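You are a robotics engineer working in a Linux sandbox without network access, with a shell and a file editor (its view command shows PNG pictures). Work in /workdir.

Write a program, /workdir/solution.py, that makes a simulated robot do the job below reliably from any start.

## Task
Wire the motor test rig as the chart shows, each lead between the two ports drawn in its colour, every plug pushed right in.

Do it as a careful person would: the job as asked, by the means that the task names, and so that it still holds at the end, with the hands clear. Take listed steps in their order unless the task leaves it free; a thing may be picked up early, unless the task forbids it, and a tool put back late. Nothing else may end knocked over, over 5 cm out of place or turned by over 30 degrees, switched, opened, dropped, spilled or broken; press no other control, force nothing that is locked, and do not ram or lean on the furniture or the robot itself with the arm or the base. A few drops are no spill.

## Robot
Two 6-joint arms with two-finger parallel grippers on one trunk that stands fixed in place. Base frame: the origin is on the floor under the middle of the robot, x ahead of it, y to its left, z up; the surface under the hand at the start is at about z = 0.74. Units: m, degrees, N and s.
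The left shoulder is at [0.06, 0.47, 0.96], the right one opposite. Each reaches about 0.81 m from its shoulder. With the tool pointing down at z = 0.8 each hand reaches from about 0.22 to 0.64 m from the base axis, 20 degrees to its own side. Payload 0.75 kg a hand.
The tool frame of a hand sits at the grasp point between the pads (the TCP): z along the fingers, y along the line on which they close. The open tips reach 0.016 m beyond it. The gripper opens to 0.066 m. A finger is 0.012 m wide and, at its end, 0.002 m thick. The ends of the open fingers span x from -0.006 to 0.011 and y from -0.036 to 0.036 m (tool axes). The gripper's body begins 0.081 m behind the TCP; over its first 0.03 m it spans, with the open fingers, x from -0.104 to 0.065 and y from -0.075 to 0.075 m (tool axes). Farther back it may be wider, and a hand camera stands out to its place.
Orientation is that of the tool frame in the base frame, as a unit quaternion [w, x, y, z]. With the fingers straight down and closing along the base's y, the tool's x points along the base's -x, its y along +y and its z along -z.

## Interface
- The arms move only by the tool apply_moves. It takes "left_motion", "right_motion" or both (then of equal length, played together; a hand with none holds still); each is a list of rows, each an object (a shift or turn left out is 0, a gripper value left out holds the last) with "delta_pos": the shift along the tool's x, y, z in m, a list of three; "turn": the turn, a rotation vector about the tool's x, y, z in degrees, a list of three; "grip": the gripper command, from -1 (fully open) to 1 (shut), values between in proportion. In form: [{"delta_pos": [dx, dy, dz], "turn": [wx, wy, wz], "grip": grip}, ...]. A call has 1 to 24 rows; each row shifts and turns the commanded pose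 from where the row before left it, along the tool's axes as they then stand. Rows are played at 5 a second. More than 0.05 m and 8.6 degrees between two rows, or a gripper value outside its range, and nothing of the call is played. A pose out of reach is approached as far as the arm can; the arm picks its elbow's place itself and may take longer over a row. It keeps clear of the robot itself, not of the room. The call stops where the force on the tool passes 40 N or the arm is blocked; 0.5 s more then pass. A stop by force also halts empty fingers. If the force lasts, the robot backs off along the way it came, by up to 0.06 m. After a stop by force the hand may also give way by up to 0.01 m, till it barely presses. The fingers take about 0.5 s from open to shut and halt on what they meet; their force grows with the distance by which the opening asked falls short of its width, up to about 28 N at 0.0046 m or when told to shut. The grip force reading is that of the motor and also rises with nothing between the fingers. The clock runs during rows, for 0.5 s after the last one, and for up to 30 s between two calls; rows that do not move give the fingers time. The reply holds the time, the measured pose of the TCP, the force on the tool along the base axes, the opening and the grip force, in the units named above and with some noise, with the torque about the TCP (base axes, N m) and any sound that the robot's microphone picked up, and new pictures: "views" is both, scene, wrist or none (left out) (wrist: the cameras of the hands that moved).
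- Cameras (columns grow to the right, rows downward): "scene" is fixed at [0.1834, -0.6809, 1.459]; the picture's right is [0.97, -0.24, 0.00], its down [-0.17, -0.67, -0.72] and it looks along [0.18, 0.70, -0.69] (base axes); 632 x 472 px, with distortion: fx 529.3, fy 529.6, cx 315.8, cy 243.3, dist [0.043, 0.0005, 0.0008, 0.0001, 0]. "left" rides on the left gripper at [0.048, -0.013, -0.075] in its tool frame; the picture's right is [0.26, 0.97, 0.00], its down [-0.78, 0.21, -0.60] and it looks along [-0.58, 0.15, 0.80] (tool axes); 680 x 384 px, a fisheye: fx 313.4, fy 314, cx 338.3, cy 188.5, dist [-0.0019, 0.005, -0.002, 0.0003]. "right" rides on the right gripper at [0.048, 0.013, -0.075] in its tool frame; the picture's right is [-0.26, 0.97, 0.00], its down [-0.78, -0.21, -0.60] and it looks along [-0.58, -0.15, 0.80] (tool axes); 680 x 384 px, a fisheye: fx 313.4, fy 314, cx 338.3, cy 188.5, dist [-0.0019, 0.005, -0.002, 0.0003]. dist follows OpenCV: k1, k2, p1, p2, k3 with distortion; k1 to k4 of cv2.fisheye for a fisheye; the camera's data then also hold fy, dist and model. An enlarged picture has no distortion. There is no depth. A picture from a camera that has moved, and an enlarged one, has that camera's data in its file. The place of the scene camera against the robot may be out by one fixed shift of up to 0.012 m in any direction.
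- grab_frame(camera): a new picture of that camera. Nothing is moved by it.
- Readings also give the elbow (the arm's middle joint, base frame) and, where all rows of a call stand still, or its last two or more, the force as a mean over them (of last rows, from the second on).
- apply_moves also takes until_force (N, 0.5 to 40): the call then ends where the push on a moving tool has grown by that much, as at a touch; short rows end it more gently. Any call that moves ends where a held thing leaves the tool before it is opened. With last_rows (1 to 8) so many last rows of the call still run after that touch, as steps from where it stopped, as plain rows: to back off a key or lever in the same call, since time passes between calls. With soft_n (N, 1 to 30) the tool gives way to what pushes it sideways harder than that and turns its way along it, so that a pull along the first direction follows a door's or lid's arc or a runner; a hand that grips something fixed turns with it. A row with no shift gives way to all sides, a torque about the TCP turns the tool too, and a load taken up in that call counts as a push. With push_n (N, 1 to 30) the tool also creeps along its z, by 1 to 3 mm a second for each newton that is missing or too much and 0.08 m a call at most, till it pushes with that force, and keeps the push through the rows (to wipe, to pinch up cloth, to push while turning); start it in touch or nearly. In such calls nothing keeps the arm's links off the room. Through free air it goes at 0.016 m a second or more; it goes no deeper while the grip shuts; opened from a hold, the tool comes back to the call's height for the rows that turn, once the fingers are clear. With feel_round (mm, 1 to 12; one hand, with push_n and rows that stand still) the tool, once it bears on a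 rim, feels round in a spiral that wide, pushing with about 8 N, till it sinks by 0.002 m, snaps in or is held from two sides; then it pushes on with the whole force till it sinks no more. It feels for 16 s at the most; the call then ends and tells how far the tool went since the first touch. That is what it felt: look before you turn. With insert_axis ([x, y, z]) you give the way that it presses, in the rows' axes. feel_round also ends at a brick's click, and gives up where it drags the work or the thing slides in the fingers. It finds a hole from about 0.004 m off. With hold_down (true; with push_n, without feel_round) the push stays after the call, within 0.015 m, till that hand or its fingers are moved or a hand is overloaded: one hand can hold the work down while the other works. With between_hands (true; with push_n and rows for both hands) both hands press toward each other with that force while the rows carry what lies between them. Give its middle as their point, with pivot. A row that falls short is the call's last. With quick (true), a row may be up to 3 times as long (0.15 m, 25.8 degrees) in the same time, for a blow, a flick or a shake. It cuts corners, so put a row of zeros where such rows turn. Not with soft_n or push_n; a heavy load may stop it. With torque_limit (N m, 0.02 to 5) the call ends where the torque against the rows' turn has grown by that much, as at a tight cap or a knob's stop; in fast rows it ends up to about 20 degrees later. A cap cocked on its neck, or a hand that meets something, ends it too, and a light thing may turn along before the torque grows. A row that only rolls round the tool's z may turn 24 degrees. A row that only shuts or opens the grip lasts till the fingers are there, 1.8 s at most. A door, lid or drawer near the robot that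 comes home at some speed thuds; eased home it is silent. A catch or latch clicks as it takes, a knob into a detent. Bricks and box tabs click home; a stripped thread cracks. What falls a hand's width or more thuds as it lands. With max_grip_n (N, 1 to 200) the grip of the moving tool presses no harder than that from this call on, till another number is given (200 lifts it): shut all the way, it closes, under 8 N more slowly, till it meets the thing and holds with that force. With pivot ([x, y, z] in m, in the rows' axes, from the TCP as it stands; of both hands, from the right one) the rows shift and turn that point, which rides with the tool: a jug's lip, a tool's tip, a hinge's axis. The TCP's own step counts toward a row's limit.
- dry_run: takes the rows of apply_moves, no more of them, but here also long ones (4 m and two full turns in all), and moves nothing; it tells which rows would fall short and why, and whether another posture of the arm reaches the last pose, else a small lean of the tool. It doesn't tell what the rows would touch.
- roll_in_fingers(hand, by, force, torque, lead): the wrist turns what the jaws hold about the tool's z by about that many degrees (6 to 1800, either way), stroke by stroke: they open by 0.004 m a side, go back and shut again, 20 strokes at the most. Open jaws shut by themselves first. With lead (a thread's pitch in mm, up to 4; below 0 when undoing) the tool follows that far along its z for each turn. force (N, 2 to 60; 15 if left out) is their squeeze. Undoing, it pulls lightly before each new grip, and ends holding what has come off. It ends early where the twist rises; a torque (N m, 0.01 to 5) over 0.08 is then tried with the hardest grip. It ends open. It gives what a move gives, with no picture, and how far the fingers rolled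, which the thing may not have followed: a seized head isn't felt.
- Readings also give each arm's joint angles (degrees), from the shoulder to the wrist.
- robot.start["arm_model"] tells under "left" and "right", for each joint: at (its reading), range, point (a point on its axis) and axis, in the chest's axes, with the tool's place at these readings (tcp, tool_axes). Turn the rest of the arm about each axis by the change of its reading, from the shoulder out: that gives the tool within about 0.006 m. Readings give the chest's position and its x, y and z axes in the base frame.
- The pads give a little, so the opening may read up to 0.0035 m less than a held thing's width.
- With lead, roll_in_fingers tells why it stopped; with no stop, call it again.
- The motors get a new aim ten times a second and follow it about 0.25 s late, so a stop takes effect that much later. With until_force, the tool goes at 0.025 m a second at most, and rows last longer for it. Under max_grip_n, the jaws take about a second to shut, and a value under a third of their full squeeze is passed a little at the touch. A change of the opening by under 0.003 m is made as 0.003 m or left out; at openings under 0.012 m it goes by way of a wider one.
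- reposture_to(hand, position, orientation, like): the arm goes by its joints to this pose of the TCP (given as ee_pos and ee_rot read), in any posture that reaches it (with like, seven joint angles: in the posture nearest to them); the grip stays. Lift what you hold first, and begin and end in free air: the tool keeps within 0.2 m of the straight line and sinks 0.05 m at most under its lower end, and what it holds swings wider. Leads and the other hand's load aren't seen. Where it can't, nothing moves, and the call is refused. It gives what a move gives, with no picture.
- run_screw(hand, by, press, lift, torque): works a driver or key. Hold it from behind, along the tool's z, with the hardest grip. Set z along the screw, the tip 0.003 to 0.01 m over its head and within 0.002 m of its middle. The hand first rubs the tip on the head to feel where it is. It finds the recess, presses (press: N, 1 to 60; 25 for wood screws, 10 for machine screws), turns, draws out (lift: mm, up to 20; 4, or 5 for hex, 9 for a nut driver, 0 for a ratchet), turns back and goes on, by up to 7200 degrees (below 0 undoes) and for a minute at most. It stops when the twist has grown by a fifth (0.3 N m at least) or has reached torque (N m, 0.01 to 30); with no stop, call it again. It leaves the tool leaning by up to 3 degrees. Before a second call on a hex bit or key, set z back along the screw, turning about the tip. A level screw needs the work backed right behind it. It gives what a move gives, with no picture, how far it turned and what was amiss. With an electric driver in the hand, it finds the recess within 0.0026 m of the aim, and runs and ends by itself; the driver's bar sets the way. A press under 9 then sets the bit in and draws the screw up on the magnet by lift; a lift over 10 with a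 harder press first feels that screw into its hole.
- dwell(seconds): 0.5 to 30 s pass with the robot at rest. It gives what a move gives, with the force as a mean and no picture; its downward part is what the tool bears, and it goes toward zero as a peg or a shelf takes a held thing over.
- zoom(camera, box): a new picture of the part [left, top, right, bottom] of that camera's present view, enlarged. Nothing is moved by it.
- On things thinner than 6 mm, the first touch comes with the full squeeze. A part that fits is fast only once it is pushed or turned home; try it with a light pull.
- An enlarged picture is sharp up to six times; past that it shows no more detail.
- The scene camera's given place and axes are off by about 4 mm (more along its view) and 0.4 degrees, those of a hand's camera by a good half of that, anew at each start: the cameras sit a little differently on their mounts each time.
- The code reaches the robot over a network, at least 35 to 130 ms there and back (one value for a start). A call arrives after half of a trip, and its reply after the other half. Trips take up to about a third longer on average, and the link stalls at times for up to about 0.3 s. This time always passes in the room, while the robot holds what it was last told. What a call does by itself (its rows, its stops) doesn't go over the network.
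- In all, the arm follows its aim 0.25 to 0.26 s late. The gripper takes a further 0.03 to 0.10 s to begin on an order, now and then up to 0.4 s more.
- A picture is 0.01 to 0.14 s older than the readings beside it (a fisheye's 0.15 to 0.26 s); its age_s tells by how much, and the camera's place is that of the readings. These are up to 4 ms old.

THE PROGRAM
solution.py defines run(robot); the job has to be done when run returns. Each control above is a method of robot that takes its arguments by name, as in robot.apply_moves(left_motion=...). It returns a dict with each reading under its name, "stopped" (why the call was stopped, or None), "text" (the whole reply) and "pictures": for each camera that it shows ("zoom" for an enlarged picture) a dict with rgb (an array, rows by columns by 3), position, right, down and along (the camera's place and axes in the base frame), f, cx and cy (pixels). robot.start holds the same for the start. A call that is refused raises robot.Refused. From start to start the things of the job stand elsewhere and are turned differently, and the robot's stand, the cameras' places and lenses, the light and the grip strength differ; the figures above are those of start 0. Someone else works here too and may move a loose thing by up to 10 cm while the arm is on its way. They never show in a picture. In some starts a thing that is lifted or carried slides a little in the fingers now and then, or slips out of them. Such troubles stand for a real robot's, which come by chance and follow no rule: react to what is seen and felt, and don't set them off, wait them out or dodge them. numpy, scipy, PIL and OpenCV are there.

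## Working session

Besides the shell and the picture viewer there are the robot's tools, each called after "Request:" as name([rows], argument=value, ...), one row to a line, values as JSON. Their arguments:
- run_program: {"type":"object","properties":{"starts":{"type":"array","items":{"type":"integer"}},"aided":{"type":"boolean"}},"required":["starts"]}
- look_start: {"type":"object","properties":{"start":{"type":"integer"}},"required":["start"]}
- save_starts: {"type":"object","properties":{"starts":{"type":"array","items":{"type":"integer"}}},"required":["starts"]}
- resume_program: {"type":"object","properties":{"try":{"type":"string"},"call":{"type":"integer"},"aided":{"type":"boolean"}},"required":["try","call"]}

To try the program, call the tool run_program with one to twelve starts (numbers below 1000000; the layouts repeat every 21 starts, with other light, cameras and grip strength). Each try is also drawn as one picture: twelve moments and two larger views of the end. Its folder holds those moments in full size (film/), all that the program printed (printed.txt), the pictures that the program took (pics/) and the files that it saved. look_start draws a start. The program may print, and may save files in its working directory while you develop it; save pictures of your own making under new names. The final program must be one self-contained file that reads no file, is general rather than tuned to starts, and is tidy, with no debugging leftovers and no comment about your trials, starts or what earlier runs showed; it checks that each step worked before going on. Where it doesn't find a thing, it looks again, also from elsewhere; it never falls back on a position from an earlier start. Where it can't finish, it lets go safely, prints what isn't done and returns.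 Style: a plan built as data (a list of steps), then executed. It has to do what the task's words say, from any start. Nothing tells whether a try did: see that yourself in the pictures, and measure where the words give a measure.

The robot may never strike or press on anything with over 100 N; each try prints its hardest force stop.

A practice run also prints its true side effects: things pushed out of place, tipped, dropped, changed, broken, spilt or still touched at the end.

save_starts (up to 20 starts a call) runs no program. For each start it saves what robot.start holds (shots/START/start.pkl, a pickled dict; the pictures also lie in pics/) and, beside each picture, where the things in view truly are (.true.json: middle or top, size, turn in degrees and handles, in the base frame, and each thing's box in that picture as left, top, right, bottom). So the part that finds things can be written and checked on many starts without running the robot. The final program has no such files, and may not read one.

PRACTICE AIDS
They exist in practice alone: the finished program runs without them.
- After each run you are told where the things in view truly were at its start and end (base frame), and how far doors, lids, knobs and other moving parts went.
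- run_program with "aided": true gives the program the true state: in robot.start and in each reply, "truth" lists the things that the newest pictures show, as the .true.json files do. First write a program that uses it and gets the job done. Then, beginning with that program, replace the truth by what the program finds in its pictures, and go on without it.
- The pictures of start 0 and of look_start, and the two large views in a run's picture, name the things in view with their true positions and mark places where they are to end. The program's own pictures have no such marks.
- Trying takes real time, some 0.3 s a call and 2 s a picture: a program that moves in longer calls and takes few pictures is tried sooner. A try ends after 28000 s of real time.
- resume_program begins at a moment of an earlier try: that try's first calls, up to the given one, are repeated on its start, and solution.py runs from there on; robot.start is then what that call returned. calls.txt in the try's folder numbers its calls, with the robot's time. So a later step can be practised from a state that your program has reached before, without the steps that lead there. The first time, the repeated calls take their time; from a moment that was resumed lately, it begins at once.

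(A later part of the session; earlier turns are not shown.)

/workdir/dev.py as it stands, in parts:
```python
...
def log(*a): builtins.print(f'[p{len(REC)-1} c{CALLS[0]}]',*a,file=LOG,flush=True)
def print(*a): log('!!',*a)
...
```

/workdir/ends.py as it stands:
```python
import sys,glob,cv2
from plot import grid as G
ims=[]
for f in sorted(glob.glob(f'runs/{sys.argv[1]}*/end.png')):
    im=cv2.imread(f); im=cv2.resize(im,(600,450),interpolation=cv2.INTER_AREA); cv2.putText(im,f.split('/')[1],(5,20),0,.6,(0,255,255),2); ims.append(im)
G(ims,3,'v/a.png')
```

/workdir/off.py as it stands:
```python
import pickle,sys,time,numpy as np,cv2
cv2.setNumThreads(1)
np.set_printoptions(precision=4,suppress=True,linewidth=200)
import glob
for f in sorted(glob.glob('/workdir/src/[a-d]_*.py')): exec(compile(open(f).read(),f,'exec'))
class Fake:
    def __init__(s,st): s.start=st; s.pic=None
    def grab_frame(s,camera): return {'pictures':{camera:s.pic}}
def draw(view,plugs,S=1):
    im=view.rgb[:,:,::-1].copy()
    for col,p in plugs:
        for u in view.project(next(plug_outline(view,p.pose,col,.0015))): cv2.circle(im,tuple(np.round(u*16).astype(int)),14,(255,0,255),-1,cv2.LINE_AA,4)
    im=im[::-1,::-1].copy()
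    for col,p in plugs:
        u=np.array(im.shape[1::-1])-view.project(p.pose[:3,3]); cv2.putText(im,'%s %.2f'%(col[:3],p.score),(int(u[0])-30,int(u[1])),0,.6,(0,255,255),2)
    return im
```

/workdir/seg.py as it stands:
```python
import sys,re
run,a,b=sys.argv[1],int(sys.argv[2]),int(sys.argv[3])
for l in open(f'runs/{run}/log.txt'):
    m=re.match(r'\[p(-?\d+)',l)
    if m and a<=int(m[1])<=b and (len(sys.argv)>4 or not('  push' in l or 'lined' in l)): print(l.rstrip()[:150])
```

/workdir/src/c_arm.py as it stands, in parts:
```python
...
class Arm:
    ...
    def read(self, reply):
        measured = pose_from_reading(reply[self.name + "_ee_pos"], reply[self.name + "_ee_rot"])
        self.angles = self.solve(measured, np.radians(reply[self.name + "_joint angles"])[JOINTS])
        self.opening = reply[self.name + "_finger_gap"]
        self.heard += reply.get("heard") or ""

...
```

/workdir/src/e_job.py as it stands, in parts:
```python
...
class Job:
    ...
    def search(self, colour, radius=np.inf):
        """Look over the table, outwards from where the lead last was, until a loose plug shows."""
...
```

Request:
run_program(starts=[42,43,44,45,46,47,48,49,50,51])

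```text
start 42: the program ran to its end; ended at 811 s after 487 calls; force stops 0; side effects: none; picture: runs/019_start42/film.png
truly, at the start (base frame, m): red test lead middle [0.266, 0.265, 0.743]; red plug middle [0.374, 0.322, 0.746], turned -74.0 degrees; red plug middle [0.389, 0.27, 0.746], turned -75.0 degrees; black test lead middle [0.275, 0.103, 0.743]; black plug middle [0.391, 0.095, 0.746], turned -107.0 degrees; black plug middle [0.388, 0.043, 0.746], turned -112.0 degrees; white test lead middle [0.313, -0.157, 0.743]; white plug middle [0.432, -0.183, 0.746], turned -115.0 degrees; white plug middle [0.409, -0.231, 0.746], turned -115.0 degrees; yellow test lead middle [0.301, 0.19, 0.743]; yellow plug middle [0.43, 0.214, 0.746], turned -90.0 degrees; yellow plug middle [0.411, 0.162, 0.746], turned -89.0 degrees; blue test lead middle [0.269, -0.289, 0.743]; blue plug middle [0.392, -0.291, 0.746], turned -103.0 degrees; blue plug middle [0.38, -0.343, 0.746], turned -103.0 degrees; green test lead middle [0.283, -0.044, 0.743]
truly, at the end (base frame, m): red test lead middle [0.37, 0.16, 0.765]; red plug middle [0.477, 0.265, 0.785], turned -90.0 degrees; red plug middle [0.477, 0.055, 0.785], turned -90.0 degrees; black test lead middle [0.37, 0.123, 0.764]; black plug middle [0.477, 0.225, 0.785], turned -90.0 degrees; black plug middle [0.477, 0.022, 0.785], turned -90.0 degrees; white test lead middle [0.363, 0.061, 0.763]; white plug middle [0.476, 0.13, 0.785], turned -90.0 degrees; white plug middle [0.476, -0.011, 0.785], turned -90.0 degrees; yellow test lead middle [0.362, -0.119, 0.765]; yellow plug middle [0.477, -0.044, 0.785], turned -89.0 degrees; yellow plug middle [0.476, -0.192, 0.785], turned -91.0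 degrees; blue test lead middle [0.365, -0.168, 0.767]; blue plug middle [0.477, -0.077, 0.785], turned -90.0 degrees; blue plug middle [0.477, -0.258, 0.785], turned -90.0 degrees; green test lead middle [0.361, -0.167, 0.763]
seated [0, 1, 2, 3, 4, 5, 6, 7, 8, 9, 10, 11]

start 43: the program ran to its end; ended at 886 s after 498 calls; force stops 0; side effects: none; picture: runs/019_start43/film.png
truly, at the start (base frame, m): red test lead middle [0.47, 0.506, 0.743]; red plug middle [0.586, 0.548, 0.746], turned -83.0 degrees; red plug middle [0.593, 0.495, 0.746], turned -83.0 degrees; black test lead middle [0.312, 0.236, 0.744]; black plug middle [0.429, 0.208, 0.746], turned -117.0 degrees; black plug middle [0.411, 0.159, 0.746], turned -119.0 degrees; white test lead middle [0.356, 0.002, 0.743]; white plug middle [0.476, -0.005, 0.746], turned -106.0 degrees; white plug middle [0.465, -0.059, 0.746], turned -111.0 degrees; yellow test lead middle [0.357, 0.291, 0.743]; yellow plug middle [0.478, 0.313, 0.746], turned -92.0 degrees; yellow plug middle [0.475, 0.259, 0.746], turned -91.0 degrees; blue test lead middle [0.446, -0.239, 0.743]; blue plug middle [0.561, -0.195, 0.746], turned -82.0 degrees; blue plug middle [0.569, -0.249, 0.746], turned -82.0 degrees; green test lead middle [0.304, 0.079, 0.744]
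truly, at the end (base frame, m): red test lead middle [0.42, 0.311, 0.765]; red plug middle [0.526, 0.415, 0.785], turned -90.0 degrees; red plug middle [0.526, 0.205, 0.785], turned -90.0 degrees; black test lead middle [0.419, 0.273, 0.763]; black plug middle [0.526, 0.375, 0.785], turned -90.0 degrees; black plug middle [0.525, 0.172, 0.785], turned -90.0 degrees; white test lead middle [0.413, 0.212, 0.763]; white plug middle [0.525, 0.28, 0.785], turned -90.0 degrees; white plug middle [0.526, 0.139, 0.785], turned -90.0 degrees; yellow test lead middle [0.431, 0.034, 0.765]; yellow plug middle [0.527, -0.042, 0.785], turned -90.0 degrees; yellow plug middle [0.527, 0.106, 0.785], turned -90.0 degrees; blue test lead middle [0.416, -0.017, 0.765]; blue plug middle [0.527, 0.073, 0.785], turned -90.0 degrees; blue plug middle [0.527, -0.108, 0.785], turned -90.0 degrees; green test lead middle [0.466, -0.068, 0.777]
seated [0, 1, 2, 3, 4, 5, 6, 7, 8, 9, 10, 11]

start 44: the program ran to its end; ended at 790 s after 482 calls; force stops 0; side effects: none; picture: runs/019_start44/film.png
truly, at the start (base frame, m): red test lead middle [0.269, 0.2, 0.745]; red plug middle [0.391, 0.23, 0.746], turned -88.0 degrees; red plug middle [0.385, 0.173, 0.747], turned -88.0 degrees; black test lead middle [0.336, 0.153, 0.744]; black plug middle [0.45, 0.094, 0.746], turned -127.0 degrees; black plug middle [0.406, 0.058, 0.746], turned -126.0 degrees; white test lead middle [0.307, -0.231, 0.743]; white plug middle [0.391, -0.142, 0.746], turned -56.0 degrees; white plug middle [0.421, -0.187, 0.746], turned -56.0 degrees; yellow test lead middle [0.33, 0.186, 0.744]; yellow plug middle [0.45, 0.194, 0.746], turned -99.0 degrees; yellow plug middle [0.446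, 0.141, 0.746], turned -103.0 degrees; blue test lead middle [0.353, -0.325, 0.743]; blue plug middle [0.466, -0.276, 0.746], turned -79.0 degrees; blue plug middle [0.476, -0.329, 0.746], turned -79.0 degrees; green test lead middle [0.372, -0.097, 0.743]
truly, at the end (base frame, m): red test lead middle [0.421, 0.16, 0.764]; red plug middle [0.527, 0.265, 0.785], turned -90.0 degrees; red plug middle [0.527, 0.055, 0.785], turned -90.0 degrees; black test lead middle [0.42, 0.122, 0.762]; black plug middle [0.527, 0.225, 0.785], turned -89.0 degrees; black plug middle [0.527, 0.022, 0.785], turned -90.0 degrees; white test lead middle [0.417, 0.066, 0.778]; white plug middle [0.526, 0.13, 0.785], turned -72.0 degrees; yellow test lead middle [0.44, -0.116, 0.784]; yellow plug middle [0.526, -0.192, 0.785], turned -93.0 degrees; yellow plug middle [0.527, -0.044, 0.785], turned 91.0 degrees; blue test lead middle [0.416, -0.164, 0.768]; green test lead middle [0.411, -0.168, 0.763]; green plug middle [0.527, -0.11, 0.785], turned -90.0 degrees; green plug middle [0.527, -0.225, 0.785], turned -90.0 degrees
seated [0, 1, 2, 3, 4, 5, 6, 7, 8, 9, 10, 11]

start 45: the program ran to its end; ended at 1037 s after 596 calls; force stops 0; side effects: none; picture: runs/019_start45/film.png
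truly, at the start (base frame, m): red test lead middle [0.294, 0.349, 0.743]; red plug middle [0.394, 0.427, 0.746], turned -66.0 degrees; red plug middle [0.414, 0.366, 0.746], turned -65.0 degrees; black test lead middle [0.343, 0.173, 0.743]; black plug middle [0.456, 0.219, 0.746], turned -80.0 degrees; black plug middle [0.466, 0.165, 0.746], turned -80.0 degrees; white test lead middle [0.361, -0.087, 0.743]; white plug middle [0.467, -0.026, 0.746], turned -73.0 degrees; white plug middle [0.483, -0.077, 0.746], turned -73.0 degrees; yellow test lead middle [0.361, 0.315, 0.744]; yellow plug middle [0.463, 0.323, 0.746], turned -111.0 degrees; yellow plug middle [0.49, 0.264, 0.746], turned -105.0 degrees; blue test lead middle [0.273, -0.261, 0.743]; blue plug middle [0.359, -0.173, 0.746], turned -57.0 degrees; blue plug middle [0.388, -0.218, 0.746], turned -57.0 degrees; green test lead middle [0.327, 0.083, 0.743]
truly, at the end (base frame, m): red test lead middle [0.421, 0.264, 0.766]; red plug middle [0.527, 0.365, 0.785], turned -90.0 degrees; red plug middle [0.527, 0.155, 0.785], turned -179.0 degrees; black test lead middle [0.452, 0.189, 0.807]; black plug middle [0.527, 0.325, 0.785], turned -89.0 degrees; black plug middle [0.527, 0.122, 0.785], turned -90.0 degrees; white test lead middle [0.487, 0.205, 0.771]; white plug middle [0.526, 0.23, 0.785], turned 87.0 degrees; white plug middle [0.526, 0.089, 0.785], turned 89.0 degrees; yellow test lead middle [0.432, -0.025, 0.766]; yellow plug middle [0.527, -0.092, 0.785], turned -90.0 degrees; yellow plug middle [0.527, 0.056, 0.785], turned -90.0 degrees; blue test lead middle [0.419, -0.063, 0.777]; green test lead middle [0.412, -0.066, 0.763]; green plug middle [0.527, -0.01, 0.785], turned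 -90.0 degrees; green plug middle [0.527, -0.125, 0.785], turned -90.0 degrees
seated [0, 1, 2, 3, 4, 5, 6, 7, 8, 9, 10, 11]

start 46: the program ran to its end; ended at 1171 s after 667 calls; force stops 1, the hardest at 40 N; side effects: none; picture: runs/019_start46/film.png
truly, at the start (base frame, m): red test lead middle [0.312, 0.325, 0.743]; red plug middle [0.425, 0.277, 0.746], turned -126.0 degrees; red plug middle [0.394, 0.233, 0.746], turned -126.0 degrees; black test lead middle [0.319, 0.063, 0.744]; black plug middle [0.441, 0.074, 0.746], turned -98.0 degrees; black plug middle [0.434, 0.02, 0.746], turned -98.0 degrees; white test lead middle [0.303, -0.178, 0.743]; white plug middle [0.424, -0.186, 0.746], turned -107.0 degrees; white plug middle [0.409, -0.238, 0.746], turned -107.0 degrees; yellow test lead middle [0.354, 0.125, 0.743]; yellow plug middle [0.454, 0.195, 0.746], turned -68.0 degrees; yellow plug middle [0.475, 0.145, 0.746], turned -68.0 degrees; blue test lead middle [0.48, -0.353, 0.743]; blue plug middle [0.595, -0.397, 0.746], turned -124.0 degrees; blue plug middle [0.565, -0.442, 0.746], turned -124.0 degrees; green test lead middle [0.345, -0.063, 0.743]
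truly, at the end (base frame, m): red test lead middle [0.437, 0.112, 0.778]; red plug middle [0.527, 0.005, 0.785], turned -90.0 degrees; red plug middle [0.526, 0.215, 0.785], turned -90.0 degrees; black test lead middle [0.433, 0.063, 0.764]; black plug middle [0.525, 0.175, 0.785], turned -89.0 degrees; black plug middle [0.527, -0.028, 0.785], turned -90.0 degrees; white test lead middle [0.412, 0.006, 0.763]; white plug middle [0.525, 0.08, 0.785], turned -90.0 degrees; white plug middle [0.526, -0.061, 0.785], turned -90.0 degrees; yellow test lead middle [0.421, -0.164, 0.767]; yellow plug middle [0.526, -0.242, 0.785], turned -90.0 degrees; yellow plug middle [0.527, -0.094, 0.785], turned 91.0 degrees; blue test lead middle [0.415, -0.218, 0.769]; blue plug middle [0.527, -0.127, 0.785], turned -90.0 degrees; blue plug middle [0.526, -0.308, 0.785], turned -90.0 degrees; green test lead middle [0.411, -0.216, 0.763]
seated [0, 1, 2, 3, 4, 5, 6, 7, 8, 9, 10, 11]

start 47: the program ran to its end; ended at 1015 s after 550 calls; force stops 0; side effects: none; picture: runs/019_start47/film.png
truly, at the start (base frame, m): red test lead middle [0.334, 0.391, 0.743]; red plug middle [0.456, 0.409, 0.746], turned -94.0 degrees; red plug middle [0.452, 0.355, 0.746], turned -94.0 degrees; black test lead middle [0.366, 0.175, 0.743]; black plug middle [0.485, 0.207, 0.746], turned -88.0 degrees; black plug middle [0.487, 0.153, 0.746], turned -88.0 degrees; white test lead middle [0.311, -0.135, 0.744]; white plug middle [0.41, -0.064, 0.746], turned -69.0 degrees; white plug middle [0.431, -0.114, 0.746], turned -68.0 degrees; yellow test lead middle [0.344, 0.29, 0.743]; yellow plug middle [0.465, 0.311, 0.746], turned -93.0 degrees; yellow plug middle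 [0.462, 0.257, 0.746], turned -93.0 degrees; blue test lead middle [0.365, -0.181, 0.743]; blue plug middle [0.484, -0.211, 0.746], turned -116.0 degrees; blue plug middle [0.46, -0.259, 0.746], turned -116.0 degrees; green test lead middle [0.364, -0.03, 0.743]
truly, at the end (base frame, m): red test lead middle [0.421, 0.252, 0.766]; red plug middle [0.527, 0.365, 0.785], turned -90.0 degrees; red plug middle [0.527, 0.155, 0.785], turned -90.0 degrees; black test lead middle [0.42, 0.224, 0.762]; black plug middle [0.527, 0.325, 0.785], turned -90.0 degrees; black plug middle [0.527, 0.122, 0.785], turned -90.0 degrees; white test lead middle [0.427, 0.167, 0.771]; white plug middle [0.526, 0.089, 0.785], turned -91.0 degrees; white plug middle [0.526, 0.23, 0.785], turned -90.0 degrees; yellow test lead middle [0.42, -0.024, 0.774]; yellow plug middle [0.526, -0.092, 0.785], turned -89.0 degrees; yellow plug middle [0.527, 0.056, 0.785], turned -90.0 degrees; blue test lead middle [0.444, -0.07, 0.782]; blue plug middle [0.526, 0.023, 0.785], turned 93.0 degrees; green test lead middle [0.411, -0.066, 0.764]; green plug middle [0.527, -0.01, 0.785], turned -90.0 degrees
seated [0, 1, 2, 3, 4, 5, 6, 7, 8, 9, 10, 11]

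start 48: the program ran to its end; ended at 760 s after 452 calls; force stops 0; side effects: none; picture: runs/019_start48/film.png
truly, at the start (base frame, m): red test lead middle [0.37, 0.358, 0.743]; red plug middle [0.492, 0.344, 0.746], turned -109.0 degrees; red plug middle [0.474, 0.293, 0.746], turned -109.0 degrees; black test lead middle [0.326, 0.052, 0.743]; black plug middle [0.454, 0.05, 0.746], turned -101.0 degrees; black plug middle [0.431, 0.004, 0.746], turned -99.0 degrees; white test lead middle [0.355, -0.156, 0.743]; white plug middle [0.477, -0.16, 0.746], turned -105.0 degrees; white plug middle [0.463, -0.213, 0.746], turned -105.0 degrees; yellow test lead middle [0.3, 0.135, 0.743]; yellow plug middle [0.414, 0.18, 0.746], turned -81.0 degrees; yellow plug middle [0.422, 0.127, 0.746], turned -81.0 degrees; blue test lead middle [0.376, -0.362, 0.743]; blue plug middle [0.496, -0.336, 0.746], turned -91.0 degrees; blue plug middle [0.495, -0.39, 0.746], turned -91.0 degrees; green test lead middle [0.323, -0.055, 0.743]
truly, at the end (base frame, m): red test lead middle [0.42, 0.16, 0.764]; red plug middle [0.526, 0.265, 0.785], turned -90.0 degrees; red plug middle [0.527, 0.055, 0.785], turned -90.0 degrees; black test lead middle [0.421, 0.129, 0.761]; black plug middle [0.527, 0.225, 0.785], turned -90.0 degrees; black plug middle [0.527, 0.022, 0.785], turned -91.0 degrees; white test lead middle [0.447, 0.039, 0.778]; white plug middle [0.525, 0.13, 0.785], turned 90.0 degrees; white plug middle [0.526, -0.011, 0.785], turned -90.0 degrees; yellow test lead middle [0.427, -0.113, 0.77]; yellow plug middle [0.527, -0.192, 0.785], turned -90.0 degrees; yellow plug middle [0.527, -0.044, 0.785], turned 88.0 degrees; blue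 test lead middle [0.416, -0.161, 0.767]; blue plug middle [0.527, -0.077, 0.785], turned -90.0 degrees; blue plug middle [0.526, -0.258, 0.785], turned -90.0 degrees; green test lead middle [0.412, -0.174, 0.765]
seated [0, 1, 2, 3, 4, 5, 6, 7, 8, 9, 10, 11]

start 49: the program ran to its end; ended at 1292 s after 724 calls; force stops 0; side effects: none; picture: runs/019_start49/film.png
truly, at the start (base frame, m): red test lead middle [0.312, 0.332, 0.744]; red plug middle [0.416, 0.397, 0.746], turned -71.0 degrees; red plug middle [0.433, 0.346, 0.746], turned -71.0 degrees; black test lead middle [0.351, 0.084, 0.743]; black plug middle [0.447, 0.159, 0.746], turned -65.0 degrees; black plug middle [0.47, 0.11, 0.746], turned -65.0 degrees; white test lead middle [0.368, -0.08, 0.743]; white plug middle [0.486, -0.048, 0.746], turned -88.0 degrees; white plug middle [0.488, -0.102, 0.746], turned -88.0 degrees; yellow test lead middle [0.363, 0.285, 0.743]; yellow plug middle [0.486, 0.277, 0.746], turned -106.0 degrees; yellow plug middle [0.471, 0.226, 0.746], turned -106.0 degrees; blue test lead middle [0.313, -0.25, 0.743]; blue plug middle [0.393, -0.157, 0.746], turned -53.0 degrees; blue plug middle [0.425, -0.2, 0.746], turned -53.0 degrees; green test lead middle [0.314, 0.015, 0.744]
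truly, at the end (base frame, m): red test lead middle [0.419, 0.26, 0.767]; red plug middle [0.526, 0.365, 0.785], turned -90.0 degrees; red plug middle [0.527, 0.155, 0.785], turned -90.0 degrees; black test lead middle [0.42, 0.226, 0.763]; black plug middle [0.527, 0.325, 0.785], turned -90.0 degrees; black plug middle [0.527, 0.122, 0.785], turned -90.0 degrees; white test lead middle [0.413, 0.158, 0.765]; white plug middle [0.526, 0.089, 0.785], turned 90.0 degrees; white plug middle [0.526, 0.23, 0.785], turned 90.0 degrees; yellow test lead middle [0.413, -0.017, 0.765]; yellow plug middle [0.527, 0.056, 0.785], turned -90.0 degrees; yellow plug middle [0.527, -0.092, 0.785], turned -90.0 degrees; blue test lead middle [0.423, -0.067, 0.78]; blue plug middle [0.527, -0.158, 0.785], turned -90.0 degrees; blue plug middle [0.527, 0.023, 0.785], turned -91.0 degrees; green test lead middle [0.411, -0.067, 0.763]
seated [0, 1, 2, 3, 4, 5, 6, 7, 8, 9, 10, 11]

start 50: the program ran to its end; ended at 744 s after 457 calls; force stops 0; side effects: none; picture: runs/019_start50/film.png
truly, at the start (base frame, m): red test lead middle [0.342, 0.459, 0.743]; red plug middle [0.456, 0.414, 0.746], turned -124.0 degrees; red plug middle [0.425, 0.37, 0.746], turned -124.0 degrees; black test lead middle [0.317, 0.038, 0.743]; black plug middle [0.409, 0.119, 0.746], turned -61.0 degrees; black plug middle [0.435, 0.072, 0.746], turned -61.0 degrees; white test lead middle [0.311, -0.157, 0.743]; white plug middle [0.423, -0.116, 0.746], turned -86.0 degrees; white plug middle [0.434, -0.169, 0.746], turned -85.0 degrees; yellow test lead middle [0.285, 0.16, 0.743]; yellow plug middle [0.394, 0.216, 0.746], turned -75.0 degrees; yellow plug middle [0.408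, 0.164, 0.746], turned -75.0 degrees; blue test lead middle [0.275, -0.238, 0.743]; blue plug middle [0.396, -0.258, 0.746], turned -112.0 degrees; blue plug middle [0.376, -0.308, 0.746], turned -112.0 degrees; green test lead middle [0.289, -0.064, 0.743]
truly, at the end (base frame, m): red test lead middle [0.372, 0.2, 0.766]; red plug middle [0.477, 0.315, 0.785], turned -90.0 degrees; red plug middle [0.477, 0.105, 0.785], turned -90.0 degrees; black test lead middle [0.372, 0.185, 0.763]; black plug middle [0.477, 0.275, 0.785], turned -90.0 degrees; black plug middle [0.477, 0.072, 0.785], turned -90.0 degrees; white test lead middle [0.378, 0.122, 0.769]; white plug middle [0.476, 0.039, 0.785], turned -90.0 degrees; white plug middle [0.476, 0.18, 0.785], turned -90.0 degrees; yellow test lead middle [0.364, -0.068, 0.763]; yellow plug middle [0.477, 0.006, 0.785], turned -90.0 degrees; yellow plug middle [0.477, -0.142, 0.785], turned -90.0 degrees; blue test lead middle [0.365, -0.118, 0.768]; blue plug middle [0.477, -0.027, 0.785], turned -90.0 degrees; green test lead middle [0.361, -0.116, 0.763]; green plug middle [0.477, -0.06, 0.785], turned -90.0 degrees
seated [0, 1, 2, 3, 4, 5, 6, 7, 8, 9, 10, 11]

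start 51: the program ran to its end; ended at 975 s after 592 calls; force stops 0; side effects: none; picture: runs/019_start51/film.png
truly, at the start (base frame, m): red test lead middle [0.317, 0.39, 0.743]; red plug middle [0.439, 0.404, 0.746], turned -96.0 degrees; red plug middle [0.434, 0.35, 0.746], turned -96.0 degrees; black test lead middle [0.315, 0.166, 0.743]; black plug middle [0.436, 0.142, 0.746], turned -114.0 degrees; black plug middle [0.414, 0.093, 0.746], turned -114.0 degrees; white test lead middle [0.264, -0.14, 0.743]; white plug middle [0.383, -0.112, 0.746], turned -89.0 degrees; white plug middle [0.383, -0.166, 0.746], turned -89.0 degrees; yellow test lead middle [0.322, 0.264, 0.743]; yellow plug middle [0.44, 0.3, 0.746], turned -86.0 degrees; yellow plug middle [0.444, 0.247, 0.746], turned -86.0 degrees; blue test lead middle [0.287, -0.333, 0.743]; blue plug middle [0.363, -0.236, 0.746], turned -51.0 degrees; blue plug middle [0.397, -0.278, 0.746], turned -51.0 degrees; green test lead middle [0.295, -0.039, 0.743]
truly, at the end (base frame, m): red test lead middle [0.37, 0.209, 0.767]; red plug middle [0.477, 0.315, 0.785], turned -90.0 degrees; red plug middle [0.477, 0.105, 0.785], turned -90.0 degrees; black test lead middle [0.372, 0.176, 0.76]; black plug middle [0.477, 0.275, 0.785], turned -90.0 degrees; black plug middle [0.477, 0.072, 0.785], turned -90.0 degrees; white test lead middle [0.372, 0.091, 0.772]; white plug middle [0.476, 0.039, 0.785], turned 83.0 degrees; yellow test lead middle [0.384, -0.057, 0.767]; yellow plug middle [0.477, -0.142, 0.785], turned -91.0 degrees; yellow plug middle [0.477, 0.006, 0.785], turned -90.0 degrees; blue test lead middle [0.365, -0.117, 0.767]; blue plug middle [0.477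, -0.027, 0.785], turned -90.0 degrees; blue plug middle [0.477, -0.208, 0.785], turned -90.0 degrees; green test lead middle [0.361, -0.117, 0.762]; green plug middle [0.477, -0.06, 0.785], turned -90.0 degrees
seated [0, 1, 2, 3, 4, 5, 6, 7, 8, 9, 10, 11]
```

```bash
cd /workdir && python3 summ.py 019 600; python3 ends.py 019; cat > snapstat.py <<'EOF'
import glob,re,sys,numpy as np
rows=[]
for f in sorted(glob.glob(f'runs/{sys.argv[1]}*/log.txt')):
    L=open(f).read().split('\n')
    for i,l in enumerate(L):
        if '  push' in l and l.endswith('snap'):
            d=[float(re.search(r'tip \[\s*(\S+)',x)[1]) for x in L[i:i+3] if '  push' in x]
            ins=next((x for x in L[i:i+8] if 'inspect [' in x),None)
            g=float(re.search(r'inspect \[\s*(\S+)',ins)[1]) if ins else np.nan
            if len(d)==3: rows.append((round(d[1]-d[0],1),round(d[2]-d[1],1),g,f.split('/')[1],l.split(']')[0],ins and ins.split('port')[1]))
a=np.array([r[:3] for r in rows]); print(np.nanpercentile(a,[0,5,25,50,75,95,100],axis=0))
for r in sorted(rows,key=lambda r:r[2])[:8]: print(r)
EOF
python3 snapstat.py 019
```

```text
019_start42 end 810.6 s, 150 pics, 486 calls seated 12
   whi: *16 M@30 *13 | gre: *13 *16 | yel: P@58 *13 s1 bad@79 *22 | bla: *13 *16 | red: *13x2 | blu: *13 *19 | gre: !! All leads are wired as the chart shows.@150
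019_start43 end 886.1 s, 147 pics, 497 calls seated 12
   bla: *16 *19 | whi: *13x2 | gre: *13 *19 | yel: *13 s5 SILENT@86 iOUT-5.2@87 cl15.2@88 iOUT-5.3@89 cl15.0@90 iOUT-5.5@91 cl14.8@92 iOUT-5.5@93 cl14.6@94 iOUT-6.1@95 *16 | red: *16x2 | blu: *13 M@124 *13 | gre: !! All leads are wired as the chart shows.@147
019_start44 end 790.4 s, 150 pics, 481 calls seated 12
   bla: *19 *13 | whi: s1 *13x2 | gre: *13 *16 | yel: P@78 s4 s1 *19 bad@94 *13 | red: s1 *13 *16 | blu: *13 *16 | gre: !! All leads are wired as the chart shows.@150
019_start45 end 1037.0 s, 175 pics, 595 calls seated 12
   bla: *16x2 | whi: P@39 cl15.4@47 s2 cl15.4@51 s1 cl15.4@55 s5 bad@60 cl15.4@64 *13x2 | gre: *16x2 | yel: *13 M@109 s1 *13 | red: *16 AFRESH@131 pop@134 *16x2 | blu: *13 s1 *13 | gre: !! All leads are wired as the chart shows.@175
019_start46 end 1170.6 s, 187 pics, 666 calls seated 12
   bla: *16x2 | whi: *13 M@49 SILENT@59 iOUT-3.1@60 *16 | gre: *16x2 | yel: P@82 *13 AFRESH@96 pop@99 bad@100 s5 bad@105 *16 bad@121 *13 | red: *16 s1 F40@140 AFRESH@141 pop@144 SLIP@146 iOUT-4.5@147 *16 *13 | blu: *16 nbtw@168 *16 | gre: !! All leads are wired as the chart shows.@187
019_start47 end 1014.9 s, 162 pics, 549 calls seated 12
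   bla: *16 *13 | whi: P@37 *13x2 | gre: *19 *13 | yel: *13 M@85x2 s1 *16 | red: *13 *16 | blu: *16 s1 cl15.2@134 AFRESH@135 pop@138 *16x2 | gre: !! All leads are wired as the chart shows.@162
019_start48 end 759.8 s, 139 pics, 451 calls seated 12
   yel: P@25 *16 s1 *13 | bla: *13 *16 | red: *13 *16 | whi: *13 s4 *19 | gre: s5 *13 s4 *16 | blu: *13 *25 | gre: !! All leads are wired as the chart shows.@139
019_start49 end 1291.8 s, 208 pics, 723 calls seated 12
   bla: *16 bad@34 *16 | whi: P@43x2 s4 bad@59 *13 cl15.4@75 AFRESH@85 pop@88 *13 s3 cl15.4@96 AFRESH@97 pop@100 *13 s4 bad@108 *13 | gre: *16x2 | yel: *13 *16 | red: *13 *16 | blu: *16 s5 bad@179 *13 | red: iOUT-2.1@189 SILENT@190x2 pop@194 *13 | gre: !! All leads are wired as the chart shows.@208
019_start50 end 743.9 s, 143 pics, 456 calls seated 12
   bla: *16x2 | whi: P@38 *13 s5 *13 | gre: *16x2 | yel: *13x2 | red: *13 *16 | blu: *16 s2 *16 | gre: !! All leads are wired as the chart shows.@143
019_start51 end 975.0 s, 183 pics, 591 calls seated 12
   bla: *13x2 | whi: P@38 s1 *13x2 | gre: *13 *16 | yel: *13 bad@93 pop@93 *13 | red: *13x2 | blu: *16x2 | whi: iNone@137 AFRESH@146 pop@149 *13 cl15.6@156 AFRESH@157 pop@160 *13x2 | gre: !! All leads are wired as the chart shows.@183
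[[-0.2   -0.5   -2.   ]
 [ 0.    -0.3   -0.3  ]
 [ 0.1   -0.1    0.   ]
 [ 0.2   -0.1    0.2  ]
 [ 0.5    0.     0.3  ]
 [ 1.155  0.2    0.555]
 [ 1.8    0.3    1.9  ]]
(0.0, -0.1, -2.0, '019_start49', '[p158 c534', ' 3 [3]')
(0.1, 0.1, -1.4, '019_start43', '[p29 c78', ' 4 [3, 5, 4]')
(0.4, 0.0, -0.6, '019_start42', '[p56 c174', ' 8 [7, 8]')
(0.4, 0.0, -0.6, '019_start43', '[p113 c389', ' 3 [3]')
(-0.2, -0.1, -0.5, '019_start45', '[p129 c434', ' 0 [0]')
(0.5, -0.3, -0.4, '019_start48', '[p95 c305', ' 2 [2]')
(0.4, -0.2, -0.3, '019_start46', '[p29 c79', ' 1 [0, 1]')
(0.6, 0.1, -0.3, '019_start46', '[p148 c541', ' 0 [0]')
```

View /workdir/v/a.png

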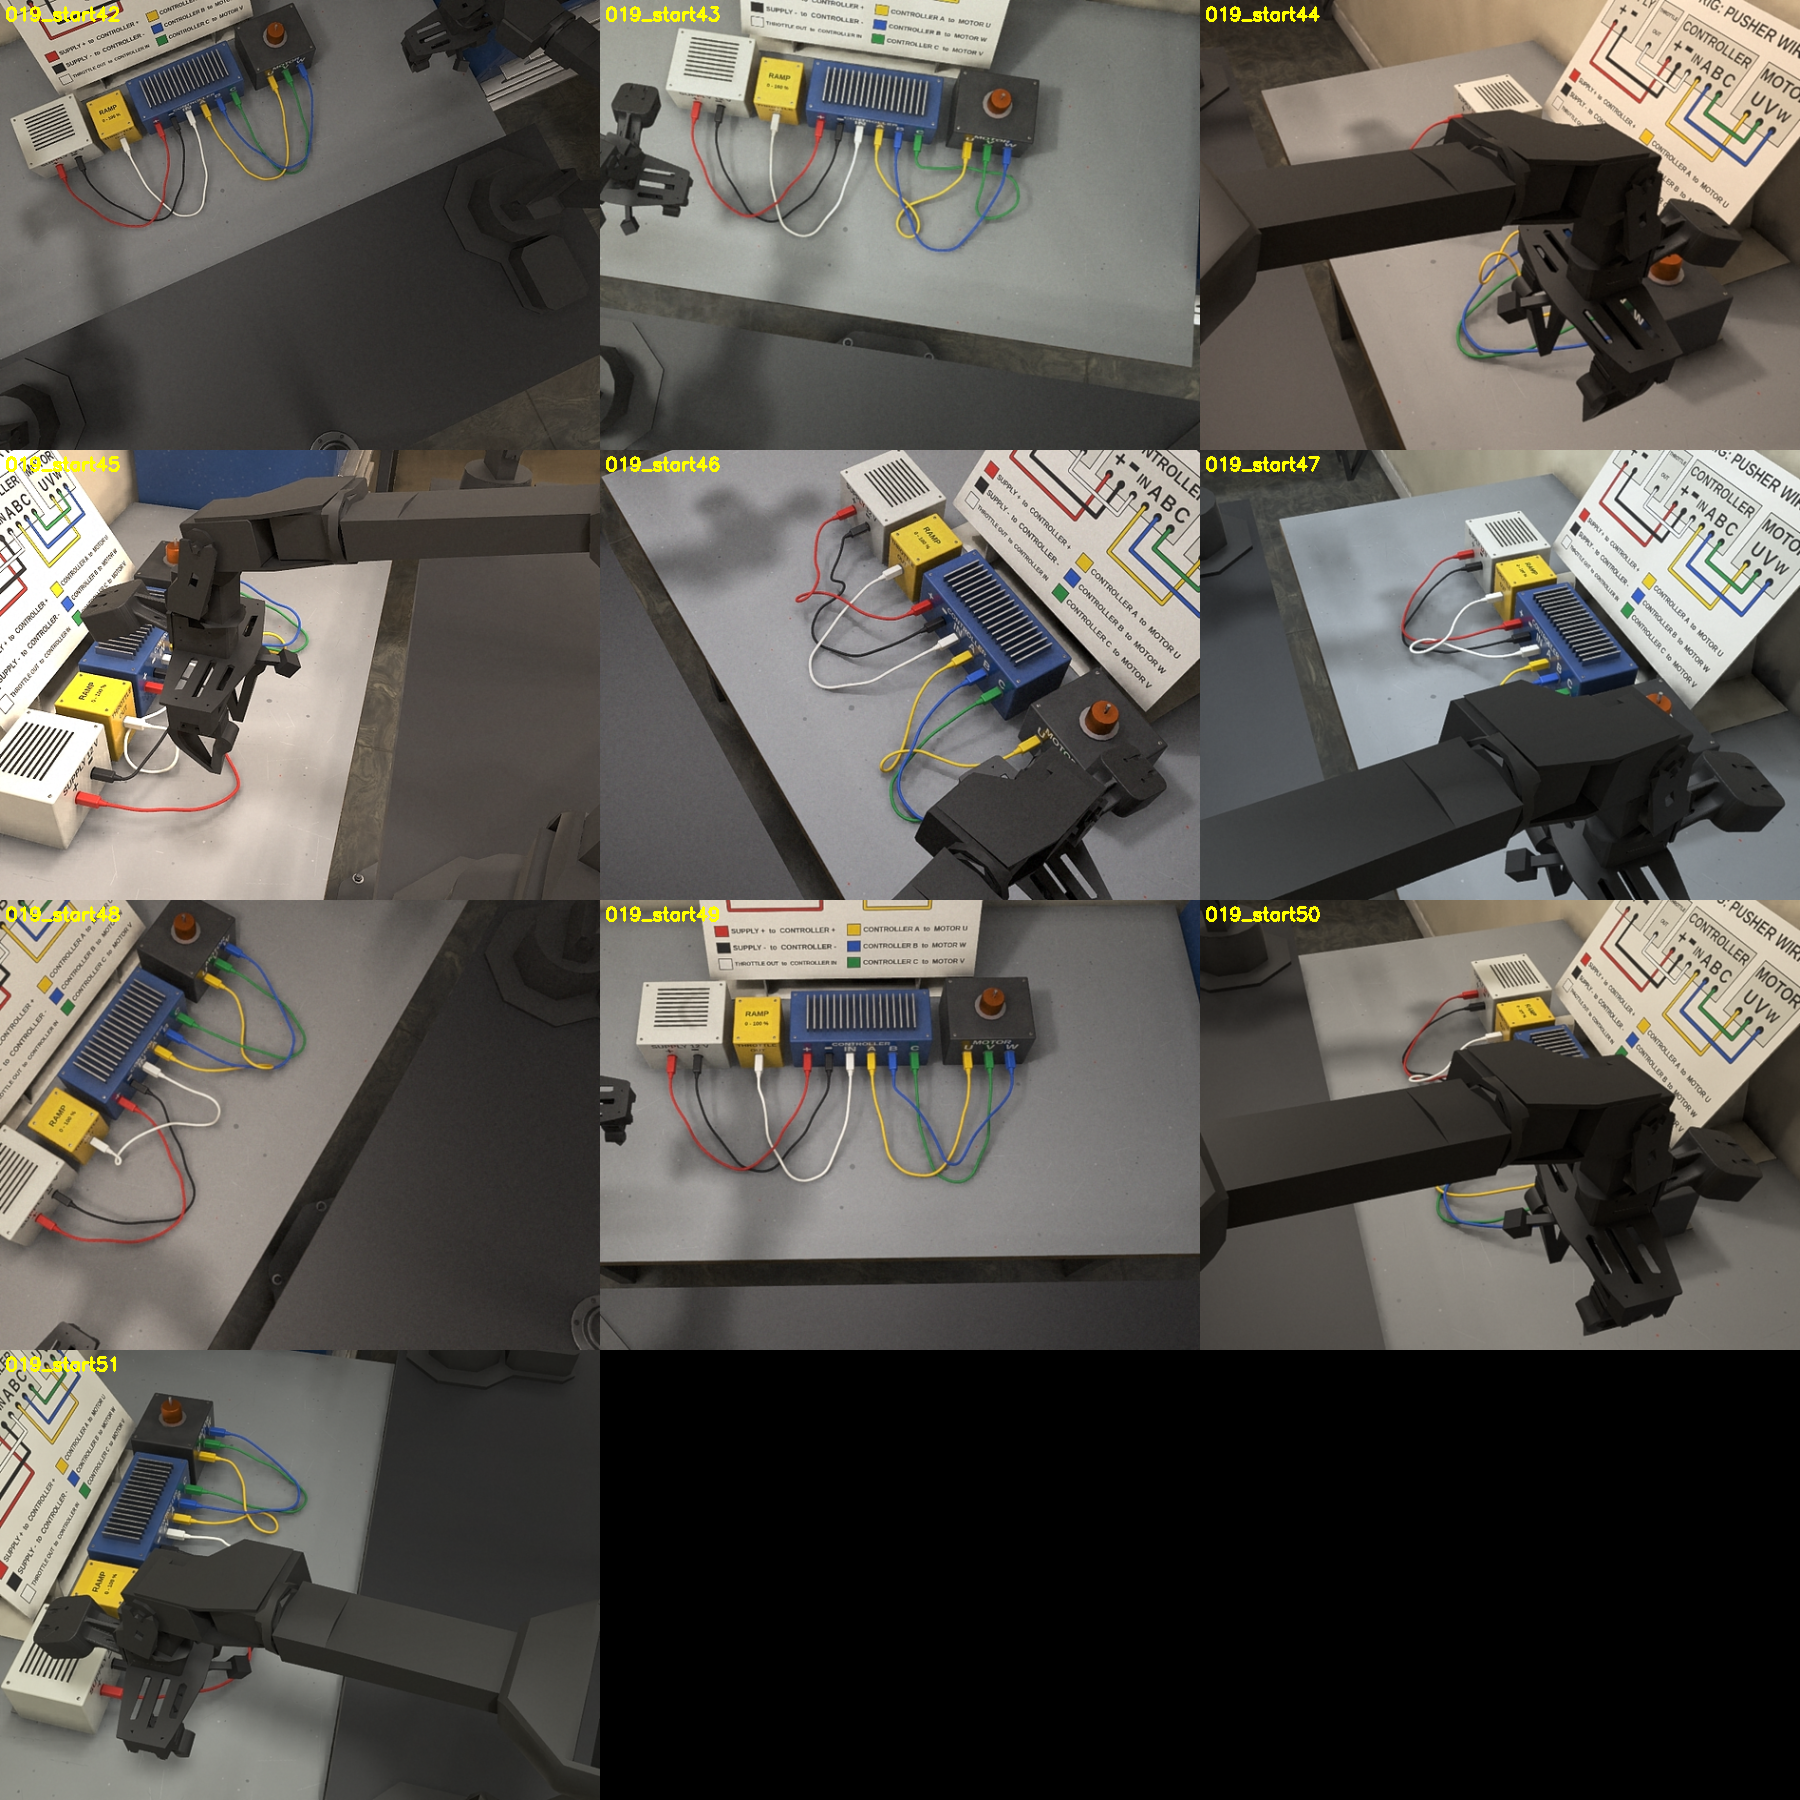

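```bash
cd /workdir && python3 rec.py 019_start45 5 0.5 45:47,50,51,54,55,58:60,63,64,67,68,131 n && cp v/a.png v/b.png && python3 seg.py 019_start45 39 70 && python3 rec.py 019_start49 5 0.5 73:76,94:97,101,105:108,189,190 n
```

```text
[p39 c113] found [475.8 -77.3 745.1] 18; [458.9 -25.4 745.3] 18;
[p39 c113] pass_across
[p40 c115] pick right 20 0 0.1 [458.9 -25.4 745.3] 18
[p43 c124]  hold [-0.2 -0.1 13.3] [-0.1 20.2  0.2] 0.0109 0.77
[p43 c124] hoist right [ 393.1 -112.5  746. ] 0 1 0
[p43 c127] lay_down [363.1 -12.5 746. ] 0
[p44 c133] found [368.4   1.8 746.3] 48;
[p45 c136] pick left 15 -8 1.3 [368.4   1.8 746.3] 48
[p47 c144] !! white lead: the fingers closed to 15.4 mm on the white plug
[p48 c148] found [366.6   3.3 747.5] 48;
[p49 c150] pick left 15 -8 1.3 [366.6   3.3 747.5] 48
[p50 c152]  style 2
[p51 c158] !! white lead: the fingers closed to 15.4 mm on the white plug
[p52 c162] found [366.7   4.2 747. ] 49;
[p53 c164] pick left 15 -8 1.3 [366.7   4.2 747. ] 49
[p54 c166]  style 1
[p55 c171] !! white lead: the fingers closed to 15.4 mm on the white plug
[p56 c175] found [365.8   4.8 747. ] 49;
[p57 c177] pick left 15 0 1.3 [365.8   4.8 747. ] 49
[p58 c179]  style 5
[p60 c187]  hold [ 9.2  0.2 16.5] [-0.4 14.3 -0.3] 0.0109 0.77
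[p60 c187] hoist left [400.2 133.1 746. ] -65 1.0 0
[p60 c190] plug_in 2
[p60 c190] !! white lead: the white plug sits badly in the fingers
[p60 c190] lay_down [312.7 170.6 746. ] 0
[p61 c196] found [369.  147.7 745.1] -40; [315.4 166.8 747.4] -5;
[p62 c198] pick left 20 0 0.1 [315.4 166.8 747.4] -5
[p64 c205] !! white lead: the fingers closed to 15.4 mm on the white plug
[p65 c209] found [368.4 148.2 745.3] -40; [314.2 167.8 747.5] -6;
[p66 c211] pick left 15 0 0.3 [368.4 148.2 745.3] -40
[p69 c221]  hold [ 0.5  0.3 12.5] [-0.1 13.9 -0.4] 0.0109 0.84
[p69 c221] hoist left [400.3 216.5 746. ] 65 -1.0 0
[p69 c224] plug_in 5
```

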